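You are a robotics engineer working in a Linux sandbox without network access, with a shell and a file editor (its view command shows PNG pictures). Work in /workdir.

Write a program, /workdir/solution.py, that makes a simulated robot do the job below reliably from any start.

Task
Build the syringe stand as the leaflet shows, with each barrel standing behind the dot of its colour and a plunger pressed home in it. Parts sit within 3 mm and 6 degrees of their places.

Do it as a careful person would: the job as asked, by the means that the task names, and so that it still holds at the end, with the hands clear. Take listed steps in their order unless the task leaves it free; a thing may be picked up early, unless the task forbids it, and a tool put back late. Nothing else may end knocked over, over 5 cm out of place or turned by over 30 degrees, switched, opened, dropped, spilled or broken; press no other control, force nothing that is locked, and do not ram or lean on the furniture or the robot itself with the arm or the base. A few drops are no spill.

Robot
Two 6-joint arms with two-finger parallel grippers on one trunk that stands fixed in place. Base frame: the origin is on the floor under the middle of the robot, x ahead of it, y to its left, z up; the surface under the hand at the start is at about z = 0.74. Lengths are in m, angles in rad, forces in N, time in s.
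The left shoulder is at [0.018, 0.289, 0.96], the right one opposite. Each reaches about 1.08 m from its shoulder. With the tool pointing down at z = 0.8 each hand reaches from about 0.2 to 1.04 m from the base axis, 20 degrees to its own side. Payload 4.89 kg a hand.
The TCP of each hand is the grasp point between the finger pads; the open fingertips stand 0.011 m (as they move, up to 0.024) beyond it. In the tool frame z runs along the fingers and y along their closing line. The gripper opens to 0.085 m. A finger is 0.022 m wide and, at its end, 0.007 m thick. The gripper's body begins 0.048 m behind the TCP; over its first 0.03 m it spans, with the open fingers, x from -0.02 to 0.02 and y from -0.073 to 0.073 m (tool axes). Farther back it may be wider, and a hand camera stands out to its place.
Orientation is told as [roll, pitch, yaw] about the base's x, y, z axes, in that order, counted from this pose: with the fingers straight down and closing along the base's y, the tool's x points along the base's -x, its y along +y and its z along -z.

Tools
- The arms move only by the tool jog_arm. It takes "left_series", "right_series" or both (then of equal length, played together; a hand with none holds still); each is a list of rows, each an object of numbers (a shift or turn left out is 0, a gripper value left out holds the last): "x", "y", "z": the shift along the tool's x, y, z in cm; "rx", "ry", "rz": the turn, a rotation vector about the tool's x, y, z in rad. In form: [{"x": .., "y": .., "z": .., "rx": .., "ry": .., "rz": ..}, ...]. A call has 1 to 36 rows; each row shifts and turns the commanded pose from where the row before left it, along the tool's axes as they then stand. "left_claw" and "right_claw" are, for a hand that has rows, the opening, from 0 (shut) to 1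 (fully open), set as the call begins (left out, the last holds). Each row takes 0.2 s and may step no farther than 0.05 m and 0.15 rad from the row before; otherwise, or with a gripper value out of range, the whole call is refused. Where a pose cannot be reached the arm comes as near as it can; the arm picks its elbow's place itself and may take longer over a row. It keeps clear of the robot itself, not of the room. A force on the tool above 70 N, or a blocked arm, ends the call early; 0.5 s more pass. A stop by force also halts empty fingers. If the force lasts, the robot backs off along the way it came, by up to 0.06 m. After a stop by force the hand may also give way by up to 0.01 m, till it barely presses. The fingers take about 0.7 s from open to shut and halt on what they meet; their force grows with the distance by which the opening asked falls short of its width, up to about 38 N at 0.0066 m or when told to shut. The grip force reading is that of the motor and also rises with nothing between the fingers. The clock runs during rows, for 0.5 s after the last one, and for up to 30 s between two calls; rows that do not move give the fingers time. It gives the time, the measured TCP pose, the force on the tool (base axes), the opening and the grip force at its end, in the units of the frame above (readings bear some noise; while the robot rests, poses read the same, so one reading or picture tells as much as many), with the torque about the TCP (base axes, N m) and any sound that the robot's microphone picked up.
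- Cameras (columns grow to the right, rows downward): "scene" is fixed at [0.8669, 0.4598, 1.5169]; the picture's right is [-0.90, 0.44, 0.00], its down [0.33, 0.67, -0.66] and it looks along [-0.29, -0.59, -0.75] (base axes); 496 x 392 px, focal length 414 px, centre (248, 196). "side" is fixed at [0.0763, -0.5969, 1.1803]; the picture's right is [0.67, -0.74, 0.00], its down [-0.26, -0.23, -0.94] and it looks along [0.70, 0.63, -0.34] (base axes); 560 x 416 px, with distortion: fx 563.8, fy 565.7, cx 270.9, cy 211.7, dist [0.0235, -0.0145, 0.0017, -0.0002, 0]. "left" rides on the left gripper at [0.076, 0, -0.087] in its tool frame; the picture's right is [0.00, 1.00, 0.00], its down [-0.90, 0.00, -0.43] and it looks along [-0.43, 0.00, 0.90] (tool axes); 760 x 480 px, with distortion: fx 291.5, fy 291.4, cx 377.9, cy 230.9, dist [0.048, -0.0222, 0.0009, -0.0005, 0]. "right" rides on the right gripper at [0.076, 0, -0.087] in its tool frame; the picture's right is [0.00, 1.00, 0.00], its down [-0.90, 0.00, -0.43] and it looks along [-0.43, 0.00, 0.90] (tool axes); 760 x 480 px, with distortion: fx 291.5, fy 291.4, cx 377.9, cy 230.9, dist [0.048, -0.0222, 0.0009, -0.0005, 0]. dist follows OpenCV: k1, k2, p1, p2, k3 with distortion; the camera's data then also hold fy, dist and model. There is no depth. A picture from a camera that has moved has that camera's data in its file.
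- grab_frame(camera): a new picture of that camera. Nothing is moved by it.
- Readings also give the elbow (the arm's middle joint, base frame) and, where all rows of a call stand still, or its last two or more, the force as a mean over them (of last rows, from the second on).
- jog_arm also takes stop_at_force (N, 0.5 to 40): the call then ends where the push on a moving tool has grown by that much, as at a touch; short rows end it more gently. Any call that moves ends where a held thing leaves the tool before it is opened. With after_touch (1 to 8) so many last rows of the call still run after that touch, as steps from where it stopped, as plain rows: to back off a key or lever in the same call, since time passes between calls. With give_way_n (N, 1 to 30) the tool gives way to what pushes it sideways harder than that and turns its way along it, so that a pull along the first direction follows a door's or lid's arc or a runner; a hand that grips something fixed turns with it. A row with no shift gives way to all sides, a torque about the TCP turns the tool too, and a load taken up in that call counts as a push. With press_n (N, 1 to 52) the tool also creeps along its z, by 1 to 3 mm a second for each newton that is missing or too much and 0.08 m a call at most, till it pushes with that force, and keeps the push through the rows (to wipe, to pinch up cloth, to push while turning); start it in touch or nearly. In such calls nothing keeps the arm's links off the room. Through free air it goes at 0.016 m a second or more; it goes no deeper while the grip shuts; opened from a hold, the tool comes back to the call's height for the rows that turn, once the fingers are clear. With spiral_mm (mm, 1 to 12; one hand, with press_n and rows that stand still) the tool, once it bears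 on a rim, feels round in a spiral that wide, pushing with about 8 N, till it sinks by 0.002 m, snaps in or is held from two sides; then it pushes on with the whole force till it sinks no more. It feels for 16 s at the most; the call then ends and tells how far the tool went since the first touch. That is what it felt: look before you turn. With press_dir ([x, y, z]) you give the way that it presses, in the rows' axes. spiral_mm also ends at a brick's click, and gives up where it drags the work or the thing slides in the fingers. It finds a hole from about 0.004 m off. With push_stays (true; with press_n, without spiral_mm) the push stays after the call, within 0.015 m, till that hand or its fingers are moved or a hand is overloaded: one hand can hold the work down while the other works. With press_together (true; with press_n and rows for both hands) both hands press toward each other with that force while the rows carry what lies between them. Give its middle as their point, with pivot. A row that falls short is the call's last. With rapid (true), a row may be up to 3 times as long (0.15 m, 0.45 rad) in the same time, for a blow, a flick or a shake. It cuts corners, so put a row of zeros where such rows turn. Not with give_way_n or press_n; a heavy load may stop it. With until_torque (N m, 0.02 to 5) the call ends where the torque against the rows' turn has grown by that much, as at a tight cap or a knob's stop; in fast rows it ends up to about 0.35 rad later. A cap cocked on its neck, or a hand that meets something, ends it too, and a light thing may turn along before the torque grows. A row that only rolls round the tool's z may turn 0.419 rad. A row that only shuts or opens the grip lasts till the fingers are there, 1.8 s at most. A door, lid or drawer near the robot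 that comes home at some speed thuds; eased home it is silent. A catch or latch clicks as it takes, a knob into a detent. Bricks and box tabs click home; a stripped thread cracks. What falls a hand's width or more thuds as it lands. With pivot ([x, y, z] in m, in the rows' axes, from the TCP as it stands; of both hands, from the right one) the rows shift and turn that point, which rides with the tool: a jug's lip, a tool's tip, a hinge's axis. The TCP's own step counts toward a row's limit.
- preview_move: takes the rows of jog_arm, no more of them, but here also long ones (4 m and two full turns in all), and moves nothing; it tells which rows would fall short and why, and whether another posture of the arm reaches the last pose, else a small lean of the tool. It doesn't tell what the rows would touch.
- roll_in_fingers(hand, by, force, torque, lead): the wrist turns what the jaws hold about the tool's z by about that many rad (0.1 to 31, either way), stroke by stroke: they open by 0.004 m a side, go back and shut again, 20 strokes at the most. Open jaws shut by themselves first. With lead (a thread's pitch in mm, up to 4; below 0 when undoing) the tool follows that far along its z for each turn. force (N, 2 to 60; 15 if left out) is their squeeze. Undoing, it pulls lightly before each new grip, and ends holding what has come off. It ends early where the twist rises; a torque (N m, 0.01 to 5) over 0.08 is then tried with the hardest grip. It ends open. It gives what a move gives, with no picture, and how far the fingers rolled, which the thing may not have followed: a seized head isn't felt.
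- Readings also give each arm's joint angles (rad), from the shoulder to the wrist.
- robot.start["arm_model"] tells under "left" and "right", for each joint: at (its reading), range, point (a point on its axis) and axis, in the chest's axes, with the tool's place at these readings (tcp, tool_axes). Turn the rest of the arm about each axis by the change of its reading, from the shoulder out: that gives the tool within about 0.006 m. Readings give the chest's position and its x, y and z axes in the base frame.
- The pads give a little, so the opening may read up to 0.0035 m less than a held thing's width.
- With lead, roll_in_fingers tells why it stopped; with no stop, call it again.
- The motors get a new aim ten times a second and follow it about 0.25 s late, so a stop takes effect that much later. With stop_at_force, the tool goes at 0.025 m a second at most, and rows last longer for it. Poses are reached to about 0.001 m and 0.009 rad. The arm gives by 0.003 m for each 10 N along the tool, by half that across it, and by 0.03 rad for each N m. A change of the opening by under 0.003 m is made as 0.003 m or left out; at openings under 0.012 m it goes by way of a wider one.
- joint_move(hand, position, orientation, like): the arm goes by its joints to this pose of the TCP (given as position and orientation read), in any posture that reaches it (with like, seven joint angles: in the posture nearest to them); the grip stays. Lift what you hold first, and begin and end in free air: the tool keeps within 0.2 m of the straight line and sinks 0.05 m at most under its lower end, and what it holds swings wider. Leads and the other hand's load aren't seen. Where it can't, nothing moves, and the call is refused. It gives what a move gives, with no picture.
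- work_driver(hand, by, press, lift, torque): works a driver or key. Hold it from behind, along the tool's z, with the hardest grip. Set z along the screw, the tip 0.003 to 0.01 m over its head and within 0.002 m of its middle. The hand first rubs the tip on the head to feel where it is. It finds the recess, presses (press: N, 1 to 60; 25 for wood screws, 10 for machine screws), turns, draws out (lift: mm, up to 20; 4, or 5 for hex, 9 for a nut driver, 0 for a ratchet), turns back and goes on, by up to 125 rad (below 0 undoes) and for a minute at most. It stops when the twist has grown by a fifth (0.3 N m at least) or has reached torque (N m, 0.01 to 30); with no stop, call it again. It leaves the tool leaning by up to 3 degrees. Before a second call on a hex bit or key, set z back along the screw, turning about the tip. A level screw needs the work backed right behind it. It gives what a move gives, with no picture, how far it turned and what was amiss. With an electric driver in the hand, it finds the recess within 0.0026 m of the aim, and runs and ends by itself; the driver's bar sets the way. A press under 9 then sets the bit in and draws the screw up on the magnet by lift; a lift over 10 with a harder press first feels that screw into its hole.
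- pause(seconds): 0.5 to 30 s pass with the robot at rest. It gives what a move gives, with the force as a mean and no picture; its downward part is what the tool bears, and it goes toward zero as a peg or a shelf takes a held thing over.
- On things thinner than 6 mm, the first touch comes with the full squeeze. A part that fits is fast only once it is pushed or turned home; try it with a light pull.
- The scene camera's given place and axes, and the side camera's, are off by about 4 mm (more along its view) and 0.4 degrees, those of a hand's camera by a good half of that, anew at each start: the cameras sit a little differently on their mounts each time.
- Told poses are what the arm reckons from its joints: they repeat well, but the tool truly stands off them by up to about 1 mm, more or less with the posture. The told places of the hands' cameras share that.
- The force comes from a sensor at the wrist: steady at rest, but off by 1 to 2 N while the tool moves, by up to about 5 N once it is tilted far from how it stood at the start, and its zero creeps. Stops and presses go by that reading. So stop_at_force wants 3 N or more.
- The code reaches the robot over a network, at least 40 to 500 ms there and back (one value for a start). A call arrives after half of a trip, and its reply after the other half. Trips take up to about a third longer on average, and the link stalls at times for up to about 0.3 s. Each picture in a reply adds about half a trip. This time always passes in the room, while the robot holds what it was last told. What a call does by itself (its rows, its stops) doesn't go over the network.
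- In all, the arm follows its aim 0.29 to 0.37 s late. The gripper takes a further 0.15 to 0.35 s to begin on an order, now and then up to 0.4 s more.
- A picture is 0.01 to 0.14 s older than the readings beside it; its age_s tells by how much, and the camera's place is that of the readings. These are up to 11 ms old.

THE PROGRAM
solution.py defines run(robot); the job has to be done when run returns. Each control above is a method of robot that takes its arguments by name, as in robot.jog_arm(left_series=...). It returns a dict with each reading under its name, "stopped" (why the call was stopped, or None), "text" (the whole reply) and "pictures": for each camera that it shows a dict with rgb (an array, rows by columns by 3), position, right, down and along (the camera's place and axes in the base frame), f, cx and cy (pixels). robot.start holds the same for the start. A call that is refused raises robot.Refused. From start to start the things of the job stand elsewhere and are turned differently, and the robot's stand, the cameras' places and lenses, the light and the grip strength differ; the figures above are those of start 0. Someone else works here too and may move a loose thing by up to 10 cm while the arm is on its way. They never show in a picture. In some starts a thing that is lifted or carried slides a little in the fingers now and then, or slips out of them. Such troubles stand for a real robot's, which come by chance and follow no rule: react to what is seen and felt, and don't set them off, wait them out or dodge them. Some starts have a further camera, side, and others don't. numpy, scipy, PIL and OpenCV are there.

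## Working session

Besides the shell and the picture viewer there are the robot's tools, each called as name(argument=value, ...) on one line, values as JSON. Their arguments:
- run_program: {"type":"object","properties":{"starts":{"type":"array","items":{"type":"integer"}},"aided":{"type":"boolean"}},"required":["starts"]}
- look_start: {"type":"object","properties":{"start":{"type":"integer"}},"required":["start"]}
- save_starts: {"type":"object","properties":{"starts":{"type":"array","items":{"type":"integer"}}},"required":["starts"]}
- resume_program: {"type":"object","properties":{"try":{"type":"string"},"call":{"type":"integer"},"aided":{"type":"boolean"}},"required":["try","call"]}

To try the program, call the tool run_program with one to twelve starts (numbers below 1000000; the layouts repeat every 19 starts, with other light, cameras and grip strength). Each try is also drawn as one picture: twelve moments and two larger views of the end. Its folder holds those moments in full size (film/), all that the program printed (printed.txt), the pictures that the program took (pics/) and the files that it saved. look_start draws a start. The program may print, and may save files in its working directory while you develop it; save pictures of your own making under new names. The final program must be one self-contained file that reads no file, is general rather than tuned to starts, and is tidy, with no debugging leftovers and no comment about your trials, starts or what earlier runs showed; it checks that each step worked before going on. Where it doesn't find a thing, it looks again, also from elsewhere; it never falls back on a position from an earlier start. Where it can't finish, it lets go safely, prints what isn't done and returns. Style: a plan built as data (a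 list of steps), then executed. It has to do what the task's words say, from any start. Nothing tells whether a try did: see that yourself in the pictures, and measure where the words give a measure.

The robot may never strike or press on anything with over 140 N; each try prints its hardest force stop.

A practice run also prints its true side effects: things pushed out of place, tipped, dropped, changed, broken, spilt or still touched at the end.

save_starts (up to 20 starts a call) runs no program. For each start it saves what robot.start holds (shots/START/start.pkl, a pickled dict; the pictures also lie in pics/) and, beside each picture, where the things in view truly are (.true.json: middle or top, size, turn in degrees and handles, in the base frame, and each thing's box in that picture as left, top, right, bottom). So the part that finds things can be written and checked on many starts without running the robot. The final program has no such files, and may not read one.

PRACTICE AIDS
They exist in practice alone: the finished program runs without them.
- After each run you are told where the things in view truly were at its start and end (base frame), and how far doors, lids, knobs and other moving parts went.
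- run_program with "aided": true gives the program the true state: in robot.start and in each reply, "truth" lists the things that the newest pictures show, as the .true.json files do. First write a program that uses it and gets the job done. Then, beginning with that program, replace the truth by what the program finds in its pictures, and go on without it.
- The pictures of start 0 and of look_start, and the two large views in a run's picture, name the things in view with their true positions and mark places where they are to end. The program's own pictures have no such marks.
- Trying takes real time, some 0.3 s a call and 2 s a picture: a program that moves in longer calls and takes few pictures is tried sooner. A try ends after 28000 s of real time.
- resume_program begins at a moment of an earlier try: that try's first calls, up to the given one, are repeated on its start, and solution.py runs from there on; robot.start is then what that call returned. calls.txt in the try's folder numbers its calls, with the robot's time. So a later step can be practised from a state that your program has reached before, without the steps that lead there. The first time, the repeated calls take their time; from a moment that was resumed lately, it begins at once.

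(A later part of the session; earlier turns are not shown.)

```bash
cd /workdir && cat dev/src/80_job.py
```

```text
# -------------------------------------------------------------------------------- the skills

SQUARE = 3 * DEG                    # how far a flange may be turned from the line of the rail
PRESS_FORCES = (14, 24, 38)         # tried in turn until the plunger snaps
GIVE = 0.00045                      # of the arm, for each newton, with some to spare
PRESS_POINT = (0.010, 0, 0.0235)    # the edge of the shut fingertips, in the tool frame


@dataclass(eq=False)
class Step:
    """Something to do with a part whose seat lies so far along the base, once some other steps are done."""
    action: str
    part: Thing
    hole: float = 0.0
    after: tuple = ()
    done: bool = False
    setbacks: int = 0

    @property
    def sort(self):
        return self.action, self.part.kind

    def __str__(self):
        return f"{self.action.replace('_', ' ')} the {self.part.name}"


class Builder(Workplace):
    """What the hands can do with the parts. Each action checks its result and raises Setback if that is amiss."""

    def __init__(self, robot):
        super().__init__(robot)
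        self.chance = np.random.default_rng(0)

    def whim(self, step):
        """A random cost, so that a step that has failed is tried in another way."""
        return self.chance.uniform(0, 0.4 * step.setbacks)

    def seat(self, step):
        return self.base.pose @ level(step.hole, HOLE_ROW, SEATED[step.part.kind])

    def mate(self, step):
        """The part that this one goes into: the rail for a barrel, a barrel for a plunger."""
        return step.after[0].part if step.part.kind in ("barrel", "plunger") else None

    def mouth(self, step):
        """The seat, shifted by the play that the rail or the barrel has taken."""
        seat, mate = self.seat(step), self.mate(step)
        if mate is None:
            return seat
        if mate.kind == "barrel":
            offset = carry(mate.pose, LENGTH["barrel"] * UP) - seat[:3, 3]
        else:
            offset = min(carry(mate.pose, grid(BARREL_HOLES, [0], [0])) - seat[:3, 3], key=np.linalg.norm) / 2
        return shifted(seat, offset * (1, 1, 0))

    def settled(self, step, pose):
        """The holder and the place of the part when it is built in at this pose. A plunger follows its barrel."""
        if step.part.kind == "plunger":
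            return self.mate(step), frame((SEATED["plunger"] - SEATED["barrel"]) * UP)
        return self.base, inverse(self.base.pose) @ pose

    def offset(self, step):
        """How far the part is beside its place, and how far over it."""
        offset = step.part.middle - carry(self.seat(step), LENGTH[step.part.kind] / 2 * UP)
        return np.hypot(*offset[:2]), offset[2]

    def sits(self, step):
        """Whether the part is in its place; a plunger may still stand high."""
        beside, over = self.offset(step)
        tilt = (1.5 if step.part.kind == "rail" else 4) * DEG
        return beside < 0.0035 and (over < 0.003 or step.part.kind == "plunger") and lean_of(step.part.pose) < tilt

    def skew(self, part):
        return wrap(yaw_of(part.pose) - yaw_of(self.base.pose), np.pi)

    # ---------------------------------------------------------------------------- taking and leaving

    def take_hold(self, hand, part, grip, width):
        """Looks at the part from above and from close by, and shuts the fingers on it."""
        stand = part.stand or part
        self.stand_off(hand, part.pose @ grip, np.r_[part.middle[:2], min(part.middle[2], TABLE + SLAB)])
        hand.jaws(width + JAW_PLAY[part.kind])
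        views = [hand.look()]
        self.track(views, stand, on_table(4, 1.5 if stand.kind not in RODS else 5))
        self.travel(hand, backed(part.pose @ grip, APPROACH), last=(part.pose @ grip)[:3, 2])
        views.append(hand.look())
        latest = views[1:] if part.stand or in_sight(views[1], part, self.things) else views
        self.track(latest, stand, on_table(1, 0.3 if stand.kind not in RODS else 2))
        if stand is self.base:                          # its neighbours may hide it; the fingers will tell
            self.measure_standing(views, part)
        elif stand is not part:
            self.track(views, part)
        tool = part.pose @ grip @ frame((0, -hand.middle, 0))
        touched = hand.feel(backed(tool, APPROACH - 0.005), tool, force=8)
        blocked = touched and apart(hand.pose, tool) > (0.004 if part.stand else 0.007)
        if not blocked:
            hand.jaws(0)
        if blocked or abs(hand.opening - width) > 0.004:
            if hand.opening < 0.004:
                part.put(part.pose, None)
            hand.jaws(width + JAW_PLAY[part.kind])
            hand.move(backed(tool, APPROACH), last=-tool[:3, 2], step=0.01)
            self.lose(part)
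            trouble = "met something on their way to" if blocked else "did not close on"
            raise Setback(f"the fingers {trouble} the {part.name}")

    def fetch(self, hand, part, grip):
        self.take_hold(hand, part, grip, GRIP_WIDTH[part.kind])
        out = part.pose[:3, 2] if lean_of(part.pose) < 30 * DEG else UP
        depth = (ENTRY if part.stand is self.base else DRAW_OUT)[part.kind]
        slide = self.room(part).slide_out(part)
        part.stands = [(part.holder, part.place)] if part.stand else []
        part.put(part.pose, hand)
        hand.load = part
        if slide.any():
            hand.feel(raised(hand.aim, 0.002), shifted(hand.aim, slide + 0.002 * UP), force=8)
        hand.move(shifted(hand.aim, (depth + 0.01) * out), last=out, step=0.015)

    def release(self, hand, pose, holder, way):
        part, hand.load = hand.load, None
        hand.jaws(GRIP_WIDTH[part.kind] + 0.7 * JAW_PLAY[part.kind])
        part.put(pose, holder)
        hand.move(*way, last=-hand.aim[:3, 2], step=0.006)

    def lay_down(self, hand, step):
        """Lays the part on a free spot of the table, from where it can be taken up in a better way."""
        part, room = hand.load, self.room(hand.load)
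        length = part.place[:3, 0 if part.kind == "rail" else 2]
        spots = GROUND[::20, ::20][cv2.erode(self.area, np.ones((61, 61)), borderValue=0)[::20, ::20] > 0]
        options = []
        for spot, heading in itertools.product(spots, range(-120, 121, 30)):
            tool = tool_pose((*spot, 0), (0, np.arctan(length[2] / length[0]), heading * DEG))
            tool = raised(tool, TABLE + 0.003 - hand_low(tool, hand.opening, hand.load_solids))
            free = box_gap(room.points * (1, 1, 0) + TABLE * UP, placed_solids(part.kind, tool @ part.place))
            if free > 0.03 and hand.arm.posture(tool)[0] > 0.03:
                cost = heading_cost(hand.arm, tool, part.kind) + 2 * apart(tool, hand.aim) - 15 * min(free, 0.1)
                cost += 4 * max(0.7, np.linalg.norm(tool[:3, 3] - hand.arm.shoulder))
                options.append((cost + self.whim(step), tool))
        tools = [tool for _, tool in sorted(options, key=rank)[:40]
                 if np.isfinite(risk(*room.margins(hand.arm, [(tool, 0.03), (raised(tool, 0.04), 0.03)])))]
        if not tools:
            raise Setback(f"there is no place for the {part.name} on the table")

        def lying(tool):
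            return Thing(part.kind, raised(tool @ part.place, TABLE - lowest(tool @ part.place, SOLIDS[part.kind])))

        handy = (tool for tool in tools[:12] if choose_grip(self.hands, room, lying(tool), self.seat(step))[0])
        tool = next(handy, tools[0])
        self.travel(hand, raised(tool, 0.01))
        hand.feel(raised(tool, -0.008), force=3, step=0.002)
        part.stands = []
        self.release(hand, lying(tool).pose, None, [backed(raised(hand.aim, 0.002), APPROACH)])
        self.look_after(part)

    def push_free(self, step):
        """Pushes a part that no grip fits round toward more room, with the shut fingertips."""
        part = step.part
        hand, tool, stroke = choose_push(self.hands, self.room(part, slack=0.0015), part, lambda: self.whim(step))
        if part.stand or hand is None:
            self.lose(part)
            raise Setback(f"no grip on the {part.name} has room")
        middle = part.middle
        self.stand_off(hand, tool, middle)
        self.track([hand.look()], part, on_table(3, 3))
        hand.jaws(0)
        tool = shifted(tool, (part.middle - middle) * (1, 1, 0))
        self.travel(hand, tool)
        hand.feel(shifted(tool, stroke), force=3)
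        part.put(shifted(part.pose, hand.aim[:3, 3] - tool[:3, 3]), None)
        hand.move(shifted(hand.aim, 0.03 * UP - 0.003 * stroke / np.linalg.norm(stroke)), last=UP, step=0.01)
        self.look_after(part)

    def look_after(self, part):
        """Finds a part that has just been left lying."""
        self.lose(part)
        if views := self.close_views(part.middle):
            self.seek(views, part)

    # ---------------------------------------------------------------------------- building in

    def build_in(self, step):
        part = step.part
        if part.holder not in self.hands and part not in self.lost and (part.in_barrel or self.sits(step)):
            part.holder, part.place = self.settled(step, part.pose)
            return
        if any(other is not part and apart(other.pose, self.seat(step)) < 0.01 for other in self.all(part.kind)):
            raise Setback(f"another {part.kind} stands in the place")
        hand = self.pick_up(step)
        self.bring(hand, step)
        for misses in range(4):
            self.line_up(hand, step)
            if self.insert(hand, step, misses):
                return self.let_go(hand, step)
            hand.move(raised(hand.aim, ENTRY[part.kind] + HOVER - self.offset(step)[1]), last=UP, step=0.015)
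            self.measure_load(hand, self.views(hand))
        raise Setback(f"the {part.name} does not go in")

    def pick_up(self, step):
        """Gets the part into a hand, held so that it can be built in."""
        part = step.part
        for hand in self.hands:
            if hand.load is part and step.setbacks % 3 and self.seated_tool(hand, step, required=False) is not None:
                return hand
            if hand.load:
                self.lay_down(hand, step)
        for _ in range(4):
            if part in self.lost:
                raise Setback(f"the {part.name} cannot be found")
            hand, grip = self.grip_for(step, self.seat(step))
            if hand:
                self.fetch(hand, part, grip)
                return hand
            hand, grip = self.grip_for(step, None)
            if hand:
                self.fetch(hand, part, grip)
                self.lay_down(hand, step)
            else:
                self.push_free(step)
        raise Setback(f"no grip on the {part.name} has room")

    def grip_for(self, step, seat):
        """A hand and a grip for the part, if need be with scant room. A loose post or rail is alike both ways up."""
        part = step.part
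        places = [part.place]
        if part.kind in ("post", "rail") and not part.holder:
            places.append(part.place @ nudge([0, 0, LENGTH[part.kind], np.pi, 0, 0]))
        for slack, part.place in itertools.product((0, 0.0015), places):
            hand, grip = choose_grip(self.hands, self.room(part, slack=slack), part, seat, lambda: self.whim(step))
            if hand:
                break
        return hand, grip

    def seated_tool(self, hand, step, required=True):
        """The tool pose at which the part, held as it is, would sit in its place."""
        grip, mouth = inverse(hand.load.place), self.mouth(step)
        cost, turn = placing_risk(hand.arm, self.room(hand.load, slack=0.003), hand.load.kind, mouth, grip)
        if np.isfinite(cost):
            return mouth @ level(0, 0, 0, turn) @ grip
        if required:
            raise Setback(f"the {hand.load.name} cannot be built in as it is held")

    def bring(self, hand, step):
        tool = self.seated_tool(hand, step)
        for hole in BARREL_HOLES if step.part.kind == "barrel" else [step.hole]:
            in_hole = shifted(tool @ step.part.place, (hole - step.hole) * self.base.pose[:3, 0])
            step.part.stands.append(self.settled(step, in_hole))
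        self.stand_off(hand, tool, np.r_[self.seat(step)[:2, 3], TABLE + SLAB])
        self.watch(hand, tool, self.seat(step))
        views = self.first_views(hand)
        if self.mate(step):
            self.track(views, self.mate(step))
        self.measure_load(hand, views)

    def line_up(self, hand, step):
        """Holds the part upright just over its place, as both cameras see it."""
        for moves in range(4):
            hover = raised(self.seated_tool(hand, step), ENTRY[step.part.kind] + HOVER)
            if moves and apart(hover, hand.pose) < 0.003 and turn_between(hover, hand.pose) < 0.6 * (1 + moves) * DEG:
                return
            watching_from = hand.other.aim
            self.travel(hand, hover)
            if hand.other.aim is not watching_from:
                raise Setback("the watching hand had to make way")
            self.measure_load(hand, self.views(hand))

    def insert(self, hand, step, misses):
        """Lowers the part into its place; tells whether it went in far enough to be let go. A post and the rail are
        set right down; the others drop the last bit, since the fingers have no room lower down."""
        part, drops = hand.load, step.part.kind in ("barrel", "plunger")
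        height = release_height(part.kind, inverse(part.place))
        aside = (self.mouth(step)[:3, 3] - carry(part.pose, 0.029 * (part.kind == "barrel") * UP)) * (1, 1, 0)
        goal = shifted(hand.aim, aside + (height - self.offset(step)[1] - 0.003 * (not drops)) * UP)
        if not hand.feel(shifted(hand.aim, aside - 0.003 * UP), goal, force=4, step=0.0025) and drops:
            return True
        if self.offset(step)[1] > height + 0.003 and part.kind != "rail":
            hand.feel(goal, force=6 if drops else 11, step=0.0006)
        if self.offset(step)[1] > height + 0.003 and (part.kind == "post" or misses > 1):
            hand.feel_round(8 if part.kind == "post" else 4)
            if drops and (too_deep := height - self.offset(step)[1]) > 0:
                hand.feel(raised(hand.aim, too_deep), force=8)
        self.measure_load(hand, self.views(hand))
        beside, over = self.offset(step)
        return beside < 0.005 and over < height + (0.008 if drops else 0.003)

    def let_go(self, hand, step):
        part = hand.load
        turn = yaw_of(part.pose) - yaw_of(self.base.pose)
        holder, place = self.settled(step, self.mouth(step) @ level(0, 0, 0, turn))
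        self.release(hand, holder.pose @ place, holder, way_out(part.kind, hand.aim))
        self.track(self.views(hand), part)
        if not (part.in_barrel or self.sits(step)):
            self.lose(part)
            raise Setback(f"the {part.name} does not sit right")

    # ---------------------------------------------------------------------------- finishing

    def inspect(self, step):
        """Looks at the stand from above and measures the barrels and plungers in it."""
        views = self.close_views(carry(self.base.pose, (0, HOLE_ROW, 0.07)))
        if not views:
            raise Setback("no hand has a place to look from")
        self.track(views, self.base, on_table(4, 1.5))
        for part in self.all("barrel", "plunger"):
            if part.stand is self.base:
                self.track(views, part)

    def square(self, step):
        """Turns a barrel until its flange lies along the rail."""
        part = step.part
        if abs(self.skew(part)) < SQUARE:
            return
        room = self.room(*(thing for thing in self.all("barrel", "plunger") if apart(thing.pose, part.pose) < 0.04))
        options = []
        for hand, (cost, grip, width) in itertools.product(self.free_hands, turning_grips()):
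            tools = [part.pose @ level(0, 0, 0, -share * self.skew(part)) @ grip for share in (0, 0.5, 1)]
            stations = [(backed(tool, back), width + JAW_PLAY["barrel"]) for tool in tools for back in (0, APPROACH)]
            stations.append((tools[0], width))
            cost += heading_cost(hand.arm, tools[0], "rail") + risk(*room.margins(hand.arm, stations))
            options.append((cost + self.whim(step), hand, grip, width))
        cost, hand, grip, width = min(options, key=rank)
        if np.isinf(cost):
            raise Setback(f"no grip on the {part.name} has room")
        self.take_hold(hand, part, grip, width)
        turned = part.pose @ level(0, 0, 0, -self.skew(part))
        hand.feel(turned @ inverse(part.pose) @ hand.aim, force=8)
        hand.jaws(width + JAW_PLAY["barrel"])
        part.put(turned, self.base)
        hand.move(backed(hand.aim, APPROACH), last=-hand.aim[:3, 2], step=0.01)
        self.inspect(step)
        if abs(self.skew(part)) > SQUARE:
            raise Setback(f"the flange of the {part.name} is still askew")

    def press(self, step):
        """Presses a plunger home with the shut fingertips."""
        top, room = carry(step.part.pose, LENGTH["plunger"] * UP), self.room(step.part, step.after[0].after[0].part)
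        options = []
        for hand, tilt, heading in itertools.product(self.free_hands, (30, 40, 20), range(-60, 61, 15)):
            tool = aimed(top, tilt * DEG, heading * DEG, 0) @ frame(np.negative(PRESS_POINT))
            cost = abs(tilt - 30) / 30 + heading_cost(hand.arm, tool, "plunger")
            cost += 2 * abs(top[1] - hand.arm.shoulder[1])
            cost += risk(*room.margins(hand.arm, [(tool, 0.0), (raised(tool, 0.03), 0.0)]))
            options.append((cost + self.whim(step), hand, tool))
        _, hand, tool = min(options, key=rank)
        grip = inverse(step.part.pose) @ tool
        self.stand_off(hand, tool, np.r_[top[:2], TABLE + SLAB])
        views = [hand.look()]
        self.track(views, self.base, on_table(4, 1.5))
        self.track(views, step.part)
        hand.jaws(0)
        tool = step.part.pose @ grip @ frame((0, -hand.middle, 0))
        self.travel(hand, raised(tool, 0.0095))
        hand.sounds.clear()
        for force in PRESS_FORCES:
            firm = hand.feel(raised(tool, -0.002 - GIVE * force), force=force, step=0.001)
            if snapped := "snap" in "".join(hand.sounds):
                break
        over = carry(hand.pose, PRESS_POINT)[2] - self.seat(step)[2, 3] - LENGTH["plunger"]
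        hand.move(raised(tool, 0.025), last=UP)
        if not (snapped or firm and over < 0.002 and step.setbacks):
            raise Setback("the plunger did not snap home")

    # ---------------------------------------------------------------------------- setbacks

    def get_clear(self):
        """Lifts both hands from among the parts and takes them aside."""
        for hand in self.hands:
            if hand.load and not hand.holds_load:
                hand.load.put(hand.load.pose, None)
                self.lose(hand.load)
                hand.load = None
            if self.lifted_clear(hand, hand.aim)[2, 3] > hand.aim[2, 3] + 0.002:
                hand.follow(between(hand.aim, self.lifted_clear(hand, hand.aim), 0.015, 0.1))
        for hand in sorted(self.hands, key=lambda hand: hand.load is not None):
            self.park(hand)

    def recover(self):
        self.get_clear()
        self.take_stock()
```

```bash
cd /workdir && cat dev/src/70_workplace.py
```

```text
# -------------------------------------------------------------------------------- finding one's way

PARTS = ("post", "rail", "barrel", "plunger")
STILL_THERE = 0.52                  # the least merit of a thing that has stayed in its place
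LYING_THERE = 0.42                  # the same for a part that has fallen, which may lie in shade
# Poses of the left hand, which the right one mirrors: position, tilt, heading.
PARKED = (((0.38, 0.36, 1.06), 0, 0), ((0.66, 0.42, 1.1), 0, -10), ((0.24, 0.42, 1.06), -10, 20))
OVERVIEWS = ((((0.46, 0.24, 1.13), 22, -8), ((0.62, 0.20, 1.13), 20, -25)),
             (((0.42, 0.38, 1.15), 28, -20), ((0.70, 0.30, 1.17), 10, -55)))
CALIBRATION = ((10, -10), (0, -70), (0, 60), (40, -25), (25, 20))
CLOSE_LOOKS = ((25, 25), (5, -45), (35, 75), (45, -5), (45, 40), (-15, 0), (15, -85), (0, 90))


def mirrored(hand, position, tilt, heading):
    return tool_pose(np.multiply(position, (1, hand.sign, 1)), (0, -tilt * DEG, hand.sign * heading * DEG))


def kit():
    """The things to be found, in groups: one that stands on the table, and what it bears."""
    groups = [[Thing(kind, np.eye(4))] for kind in ("base", "block", "block", "rest", "leaflet")]
    for block in groups[1:3]:
        block += [Thing(kind, level(*place), block[0]) for kind, *place in BLOCK_SLOTS]
    groups[3].append(Thing("rail", level(0, 0, REST_HEIGHT), groups[3][0]))
    return groups


class Workplace:
    """The two hands, what is known of the things, and the ways to move among them and to look at them."""

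    def __init__(self, robot):
        readings = dict(robot.start)
        self.hands = left, right = [Hand(robot, side, readings) for side in ("left", "right")]
        left.other, right.other = right, left
        self.things, self.lost, self.holes = [], [], {}
        self.base = self.area = None
        self.sides, self.anchor = (-0.65, 0.65), np.eye(4)

    @property
    def free_hands(self):
        return [hand for hand in self.hands if not hand.load]

    def all(self, *kinds):
        return [thing for thing in self.things if thing.kind in kinds]

    def group(self, thing):
        return [thing] + [other for other in self.things if other is not thing and other.rides_on(thing)]

    def room(self, *without, rods=(), slack=0.0):
        return Room([thing for thing in self.things if thing not in without], self.sides, rods, slack)

    # ---------------------------------------------------------------------------- getting about

    def lifted_clear(self, hand, pose, extra=0.0):
        return raised(pose, max(0, CLEAR_HEIGHT + extra - hand_low(pose, hand.opening, hand.load_solids)))

    def route(self, hand, goal, other_at):
        """The corners of a free way to the goal, if there is one. Longer ways lead over the tops of the parts."""
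        room = self.room(hand.load, rods=hand.other.rods(other_at))

        def gap(pose):
            spare, links = hand.arm.posture(pose)
            if spare <= 0.003:
                return -1
            return min(room.gap(pose, hand.opening, hand.load_solids), room.arm_gap(pose, links))

        def over(pose, extra, back):
            inward = (hand.arm.shoulder - pose[:3, 3]) * (1, 1, 0)
            return shifted(self.lifted_clear(hand, pose, extra), back * inward / np.linalg.norm(inward))

        def bowed(way, out):
            halfway = between(*way[:2], apart(*way[:2]) / 2 + 1e-4, 9)[0]
            return [way[0], shifted(halfway, (0, hand.sign * out, 0)), *way[1:]]

        ways = [[goal]] if apart(hand.aim, goal) < 0.03 else []
        ways += [[over(hand.aim, extra, back * (k & 1)), over(goal, extra, back * (k >> 1)), goal]
                 for extra in (0, 0.05, 0.14) for back, k in ((0, 0), (0.04, 1), (0.04, 2), (0.04, 3), (0.12, 3))]
        ways += [bowed(way, out) for out in (0.06, 0.14) for way in ways[-15::5]]
        at_start, at_goal, best = gap(hand.aim), gap(goal), (-0.003, None)
        for way in ways if at_goal > 0 else ():
            worst = np.inf
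            for pose in along([hand.aim] + way, 0.012, 0.1):
                needed = min(0.012, at_start + apart(pose, hand.aim) / 8, at_goal + apart(pose, goal) / 8)
                worst = min(worst, gap(pose) - needed)
                if worst < best[0]:
                    break
            if worst > -0.0005:
                return way
            best = max(best, (worst, way), key=rank)
        return best[1]

    def travel(self, hand, goal, last=-UP):
        """Takes the hand to the goal, gently where that lies among the parts. An idle hand in the way goes aside."""
        other, way = hand.other, self.route(hand, goal, hand.other.aim)
        for place in (mirrored(other, *pose) for pose in PARKED if not other.load):
            if way is None and (aside := self.route(other, place, hand.aim)) and (way := self.route(hand, goal, place)):
                other.move(*aside)
        if way is None:
            raise Setback(f"there is no free way for the {hand.side} hand")
        if len(way) > 1 and way[-2][2, 3] > goal[2, 3] + 0.01 and self.lifted_clear(hand, goal)[2, 3] > goal[2, 3]:
            hand.move(*way[:-1])
            hand.move(goal, last=last, step=0.005, stop_at_force=7)
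        else:
            hand.move(*way, last=last)

    def park(self, hand):
        self.travel(hand, mirrored(hand, *PARKED[0]))

    def vantage(self, hand, tool, point):
        """A pose, turned like the tool pose, at which the hand is clear of the parts and its camera sees the point."""
        pose, (_, pitch, heading) = self.lifted_clear(hand, tool, 0.007), tool_angles(tool)
        ahead, eye = np.array([np.cos(heading), np.sin(heading), 0]), (pose @ hand.mount)[:3, 3]
        back = np.clip((eye[2] - point[2]) * np.tan(min(7 * DEG - pitch, 70 * DEG)) - (point - eye) @ ahead, 0, 0.1)
        room, inward = self.room(hand.load), (hand.arm.shoulder - point) * (1, 1, 0)
        if hand.load and hand.load.kind == "rail":      # it would hide what lies right under it
            pose = shifted(pose, 0.075 * pose[:3, 1] * np.sign(pose[:3, 1] @ inward))
        for inset, share, lift in itertools.product((0, 0.03, 0.06, 0.1, 0.15, 0.2), (1, 0.5, 0), (0, 0.06, 0.12)):
            goal = shifted(pose, inset * inward - share * back * ahead + lift * UP)
            gap, reach = room.margins(hand.arm, [(goal, 0.05 if hand.load else FULL_OPENING)], hand.load_solids)
            if gap > 0.01 and reach > 0.015:
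                return goal
        return None

    def stand_off(self, hand, tool, point):
        goal = self.vantage(hand, tool, point)
        if goal is None:
            raise Setback(f"the {hand.side} hand has no place to look from")
        if hand.other.aim[2, 3] < 1.0 and not hand.other.load:
            self.park(hand.other)
        self.travel(hand, goal)

    # ---------------------------------------------------------------------------- looking round

    def overview(self, poses):
        views = []
        for pose, hand in itertools.product(poses, self.free_hands):
            self.travel(hand, mirrored(hand, *pose))
            views.append(hand.look())
        return views

    def survey(self):
        """Finds all things and reads their colours."""
        views = []
        for hand in self.hands:
            hand.move(raised(hand.aim, max(0, 1.08 - hand.aim[2, 3])), last=UP)
        for poses in OVERVIEWS:
            self.things, missing = [], []
            views += self.overview(poses)
            self.area = table_top(views)
            spanned = GROUND[self.area > 0, 1]
            self.sides = spanned.min(initial=-0.54) - 0.08, spanned.max(initial=0.54) + 0.08
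            for group in kit():
                found = search(views, group, self.things, self.area, (group[0].kind == "leaflet", 0))
                (self.things if found else missing).extend(group)
            if not missing:
                break
        if any(thing.kind != "leaflet" for thing in missing):
            raise Setback(f"the {missing[0].name} was not found")
        self.base, barrels = self.things[0], self.all("barrel")
        hues = np.array([[shows(views, barrel, self.things, colour) for colour in COLOURS] for barrel in barrels])
        for barrel, colour in zip(barrels, best_match(hues)[0]):
            barrel.colour = colour
        close, places = [], []
        for hand in self.hands:
            close += self.calibrate(hand)
            places.append(self.base.pose[:3, 3])
        agreed = np.r_[np.mean(places, axis=0)[:2], TABLE]
        self.base.place = frame(agreed, self.base.pose[:3, :3])
        for hand, place in zip(self.hands, places):
            hand.correct(agreed - place)
        colours, worst = best_match(dot_colours(close, self.base, self.things))
        if worst < 0.3:
            raise Setback("the dots on the base could not be read")
        self.holes = dict(zip(colours, BARREL_HOLES))
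        for thing in self.all("block", "rest", "leaflet"):
            fit(views, self.group(thing), self.things, thing.pose, on_table(4, 1))

    def calibrate(self, hand):
        """Finds how the camera sits on the hand, from pictures of the base taken from several sides."""
        views, middle = [], carry(self.base.pose, SLAB * UP)
        for tilt, heading in CALIBRATION:
            self.stand_off(hand, mirrored(hand, middle * (1, hand.sign, 1), tilt, heading), middle)
            views.append(hand.look())
        hand.mount_error = np.eye(4)
        fit(views, [self.base], self.things, self.base.pose, on_table(6, 2))
        fit(views, [self.base], self.things, self.base.pose, on_table(3, 1), calibrate=True)
        still = on_table(0.3, 0.1) / 3
        if min(fit([view], [self.base], self.things, self.base.pose, still, strict=True) for view in views) < 0.35:
            hand.mount_error = np.eye(4)
            raise Setback("the base did not stay where it was")
        return views

    def close_views(self, point, past=()):
        """Pictures of a spot from two sides, as far as they can be had, taken by the nearer free hand. Sides from which
        the spot shows past the given things come first."""
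        hand = min(self.free_hands, key=lambda hand: -hand.sign * point[1])
        tools, views = [mirrored(hand, point * (1, hand.sign, 1), *slant) for slant in CLOSE_LOOKS], []
        goals = [(tool, goal) for tool in tools if (goal := self.vantage(hand, tool, point)) is not None]

        def hidden(option):
            eye, spots = (option[1] @ hand.mount)[:3, 3], point + grid((-0.015, 0, 0.015), (-0.015, 0, 0.015), [0])
            return np.sum(first_hit(eye, spots - eye, solids_of(past)) < 1) // 3

        for tool, _ in sorted(goals, key=hidden)[:2]:
            self.stand_off(hand, tool, point)
            if hand.opening < 0.07:
                hand.jaws(FULL_OPENING)
            views.append(hand.look())
        return views

    def measure(self, views, thing, spread, pivot=None, turns=(0,)):
        """Measures anew where a thing is; tells whether the pictures show it about where it was. While the fit is poor,
        it is tried with the thing turned about its axis."""
        place, pivot = thing.place, frame(thing.middle) if pivot is None else pivot
        group, found = [member for member in self.group(thing) if not member.in_barrel], [(STILL_THERE, place)]
        for turn in turns:
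            thing.place = place @ level(0, 0, 0, turn * DEG)
            merit = fit(views, group, self.things, pivot, spread) * shows(views, thing, self.things) ** 0.25
            found.append((merit - 0.06 * bool(turn), thing.place))
            if merit > 0.75:
                break
        merit, thing.place = max(found, key=rank)
        return merit > STILL_THERE

    def measure_standing(self, views, part):
        """The same for a part in a block or in the stand, with the play that it has there. One that is found within
        the measuring error of its seat's height is counted as sitting right down."""
        if part.in_barrel:
            return covers_bore(views, part, self.things)
        lean, turn = (0.4 if part.kind == "rail" else 1.5) * DEG, {"barrel": 7, "rail": 0.5}.get(part.kind, 0) * DEG
        spread = np.array([0.0007, 0.0007, 0.002 if part.holder is self.base else 0.0005, lean, lean, turn])
        pivot = part.pose @ frame(min(0.03, LENGTH[part.kind] / 2) * UP)
        found = self.measure(views, part, spread, pivot, (0, 30, -30, 60, -60, 90) if part.kind == "barrel" else (0,))
        x, y, z = part.place[:3, 3]
        if part.holder is self.base and z < SEATED[part.kind] + 0.003:
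            part.place = frame((x, y, SEATED[part.kind]), part.place[:3, :3])
            if part.kind == "rail" and lean_of(part.place) < 1.5 * DEG:
                part.place = level(x, y, SEATED["rail"], yaw_of(part.place))
        return found

    def track(self, views, thing, spread=None):
        if not (self.measure_standing(views, thing) if spread is None else self.measure(views, thing, spread)):
            if thing.kind in PARTS:
                self.lose(thing)
            raise Setback(f"the {thing.name} is not where it was")

    # ---------------------------------------------------------------------------- finding again

    def lose(self, part):
        self.things.remove(part)
        self.lost.append(part)

    def take_stock(self):
        """Looks for what has been moved or dropped; if need be from other places too, and behind base and blocks."""
        views = []
        for poses in OVERVIEWS:
            views += self.overview(poses)
            missing = [thing for thing in self.all("base", "block", "leaflet") if not self.find_again(views, thing)]
            for part in list(self.lost):
                self.seek(views, part)
            if not self.lost and all(thing.kind == "leaflet" for thing in missing):
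                return
        for stand in self.all("base", "block"):
            behind = np.array([max(carry(stand.pose, skin(stand.kind))[:, 0]) + 0.015, stand.middle[1], TABLE + 0.01])
            if self.lost and (views := self.close_views(behind, past=self.things)):
                for part in list(self.lost):
                    self.seek(views, part)

    def find_again(self, views, thing):
        """Measures a thing on the table, or searches round its place. If it shows only without the parts that stood in
        it, those count as lost."""
        group, facing = self.group(thing), thing.pose[:2, 1]
        others, near = [other for other in self.things if other not in group], self.area * within(0.2, thing.middle)
        if self.measure(views, thing, on_table(4, 1.5)) or search(views, group, others, near, facing):
            return True
        if len(group) == 1 or not search(views, [thing], others, near, facing):
            return False
        for part in group[1:]:
            self.lose(part)
        return True

    def seek(self, views, part):
        """Looks for a lost part where it last stood, then wherever its colour shows."""
        self.lost.remove(part)
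        self.things.append(part)
        found = False
        try:
            found = any(find(views, part) for find in (self.find_on_rest, self.find_standing, self.find_loose))
        finally:
            if not found:
                self.lose(part)

    def find_on_rest(self, views, rail):
        """The rail may have been moved together with its rest."""
        rest = rail.holder
        if rest not in self.all("rest"):
            return False
        place, others = rest.place, [other for other in self.things if not other.rides_on(rest)]
        if search(views, [rest, rail], others, self.area * within(0.2, rest.middle)):
            if (close := self.close_views(rail.middle)) and self.measure(close, rest, on_table(3, 1)):
                return True
        rest.place = place
        return False

    def find_standing(self, views, part):
        if part.stand:
            part.stands.insert(0, (part.holder, part.place))
        for part.holder, part.place in part.stands:
            close = part.stand and shows(views, part, self.things) > 0.25 and self.close_views(part.middle)
            if close and self.measure(close, part.stand, on_table(3, 1)) and self.measure_standing(close, part):
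                return True
        part.put(part.pose, None)
        return False

    def open_table(self):
        """The cells of the map that the hands reach, but for the table's rim and the leaflet's foot plate."""
        in_reach = np.maximum(*(within(1.06, hand.arm.shoulder) for hand in self.hands))
        area = cv2.erode(self.area, np.ones((13, 13))) * in_reach
        for leaflet in self.all("leaflet"):
            local = (GROUND - leaflet.pose[:2, 3]) @ leaflet.pose[:2, :2]
            area[(np.abs(local[..., 0]) < 0.235) & (local[..., 1] > 0)] = 0
        return area

    def find_loose(self, views, part):
        known, area = [thing for thing in self.things if thing is not part], self.open_table()
        found = [(LYING_THERE, part.place)]
        for _ in range(2):
            for contrast, spot, _ in sorted(likely_lines(views, part, known, area), key=rank, reverse=True):
                wanted = contrast > 0.15 and (area * within(0.01, spot)).any() and max(map(rank, found)) < 0.62
                if wanted and len(close := self.close_views(spot, past=known)) == 2:
                    for _, middle, direction in likely_lines(close, part, known, within(0.04, spot)):
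                        found.append(fit_loose(close, part, self.things, middle, direction))
                area = area * (1 - within(0.035, spot))
        merit, part.place = max(found, key=rank)
        return merit > LYING_THERE

    # ---------------------------------------------------------------------------- two views

    def watch(self, hand, tool, seat):
        """Takes the idle hand to where its camera sees the seat from the side while this hand works there."""
        watcher, point = hand.other, np.r_[seat[:2, 3], TABLE + 0.11]
        swept = (hand.aim, tool, raised(tool, 0.09), self.lifted_clear(hand, tool))
        room = self.room(hand.load, rods=[rod for pose in swept for rod in hand.rods(pose)])
        in_way = solids_of(self.things, but=hand.load) + hand.solids(raised(tool, 0.06))
        sights = [carry(seat, grid([0], [0], spaced(0.04, 0.16, 0.01))),
                  carry(self.base.pose, patches("base") + 0.002 * UP)]

        def cost(pose, least=0.02):
            eye, gaze = (pose @ watcher.mount)[:3, 3], backed(pose, -0.1)[:3, 3] - pose[:3, 3]
            gap, reach = room.margins(watcher.arm, [(pose, FULL_OPENING)])
            if gap < least or reach < least or turn_between(pose, watching(watcher, point, point - eye)) > 9 * DEG:
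                return np.inf
            hidden = sum(np.mean(first_hit(eye, points - eye, in_way) < 1) for points in sights)
            in_line = np.cos(np.arctan2(gaze[1], gaze[0]) - tool_angles(tool)[2]) ** 2
            return 1.5 * in_line + hidden + 4 * np.linalg.norm(point - eye)

        options = [watching(watcher, point, distance * tool_pose((0, 0, 0), (0, -slant * DEG, heading * DEG))[:3, 2])
                   for distance in (0.33, 0.39, 0.47) for slant in (50, 38) for heading in range(-150, 151, 15)]
        staying = cost(watcher.aim) - 0.3
        for price, pose in sorted(((cost(pose), pose) for pose in options), key=rank):
            if price >= staying:
                break
            if way := self.route(watcher, pose, hand.aim):
                watcher.move(*way)
                break
        if np.isinf(cost(watcher.aim, 0.015)):
            raise Setback(f"the {watcher.side} hand has no place to watch from")
        if watcher.opening < 0.07:
            watcher.jaws(FULL_OPENING)

    def first_views(self, hand):
        """The watcher measures the base. The arms disagree a little, so its picture is then anchored on as much of the
        stand as the working hand sees."""
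        own, side = hand.look(), hand.other.look()
        self.track([side], self.base, on_table(4, 1.5))
        watched = self.base.pose
        self.measure([own], self.base, on_table(1.5, 0.4))
        self.anchor = side.correction = self.base.pose @ inverse(watched)
        return [own, side]

    def views(self, hand):
        """New pictures from both hands, the watcher's anchored as before."""
        own, side = hand.look(), hand.other.look()
        side.correction = self.anchor
        self.track([own, side], self.base, on_table(1.5, 0.5))
        return [own, side]

    def measure_load(self, hand, views):
        """Measures how the part lies between the fingers; it may have slid there or swung round the grip."""
        part, held, found = hand.load, hand.load.pose, []
        across, axis = hand.pose[:3, 1], held[:3, 2]
        pivot = frame(backed(hand.pose, -0.012)[:3, 3],
                      Rotation.align_vectors([axis, across], [UP, (0, 1, 0)], (10, 1))[0].as_matrix())
        spread = np.array([0.002, 0.001, 0.003, 0.5 * DEG, 3 * DEG, (0.5 if part.kind == "rail" else 1.5) * DEG])
        near = [(0, 0), (0.005, 0), (0, -7), (0, 7)]
        far = [(0.002, swing * side) for swing in range(14, 64, 7) for side in (-1, 1)]
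        if part.kind == "post":                         # held at its middle, it only slides
            spread[4], near, far = 0.7 * DEG, near[:2], [(0.01, 0), (0.015, 0), (0.02, 0)]
        for guesses in (near, far):
            for slide, swing in guesses:
                part.put(pivot @ nudge([0, 0, -slide, 0, swing * DEG, 0]) @ inverse(pivot) @ held, hand)
                fit(views, [part], self.things, pivot, spread * (2, 1, 2, 1, 1, 1))
                quality = fit(views, [part], self.things, pivot, spread / 2, strict=True)
                possible = part.pose[2, 3] > TABLE + SEATED[part.kind] - 0.005
                merit = possible * quality ** 2 * shows(views, part, self.things) ** 0.5
                found.append((merit * (1 if slide or swing else 1.1), part.place))
            merit, part.place = max(found, key=rank)
            if merit > 0.66:
                break
        if merit < 0.2:
            part.put(held, hand)
            raise Setback(f"the {part.name} cannot be made out in the hand")
        hand.middle = (part.place[:3, 3] + part.place[:3, 2] * carry(inverse(part.pose), pivot[:3, 3])[2])[1]


def watching(hand, point, sight):
    """The tool pose at which the hand's camera sees the point along the line of sight, well clear of the fingers."""
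    slant, heading = np.arctan2(np.hypot(*sight[:2]), -sight[2]), np.arctan2(sight[1], sight[0])
    tool = tool_pose((0, 0, 0), (0, 10 * DEG - slant, heading))
    return shifted(tool, point - sight - (tool @ hand.mount)[:3, 3])
```

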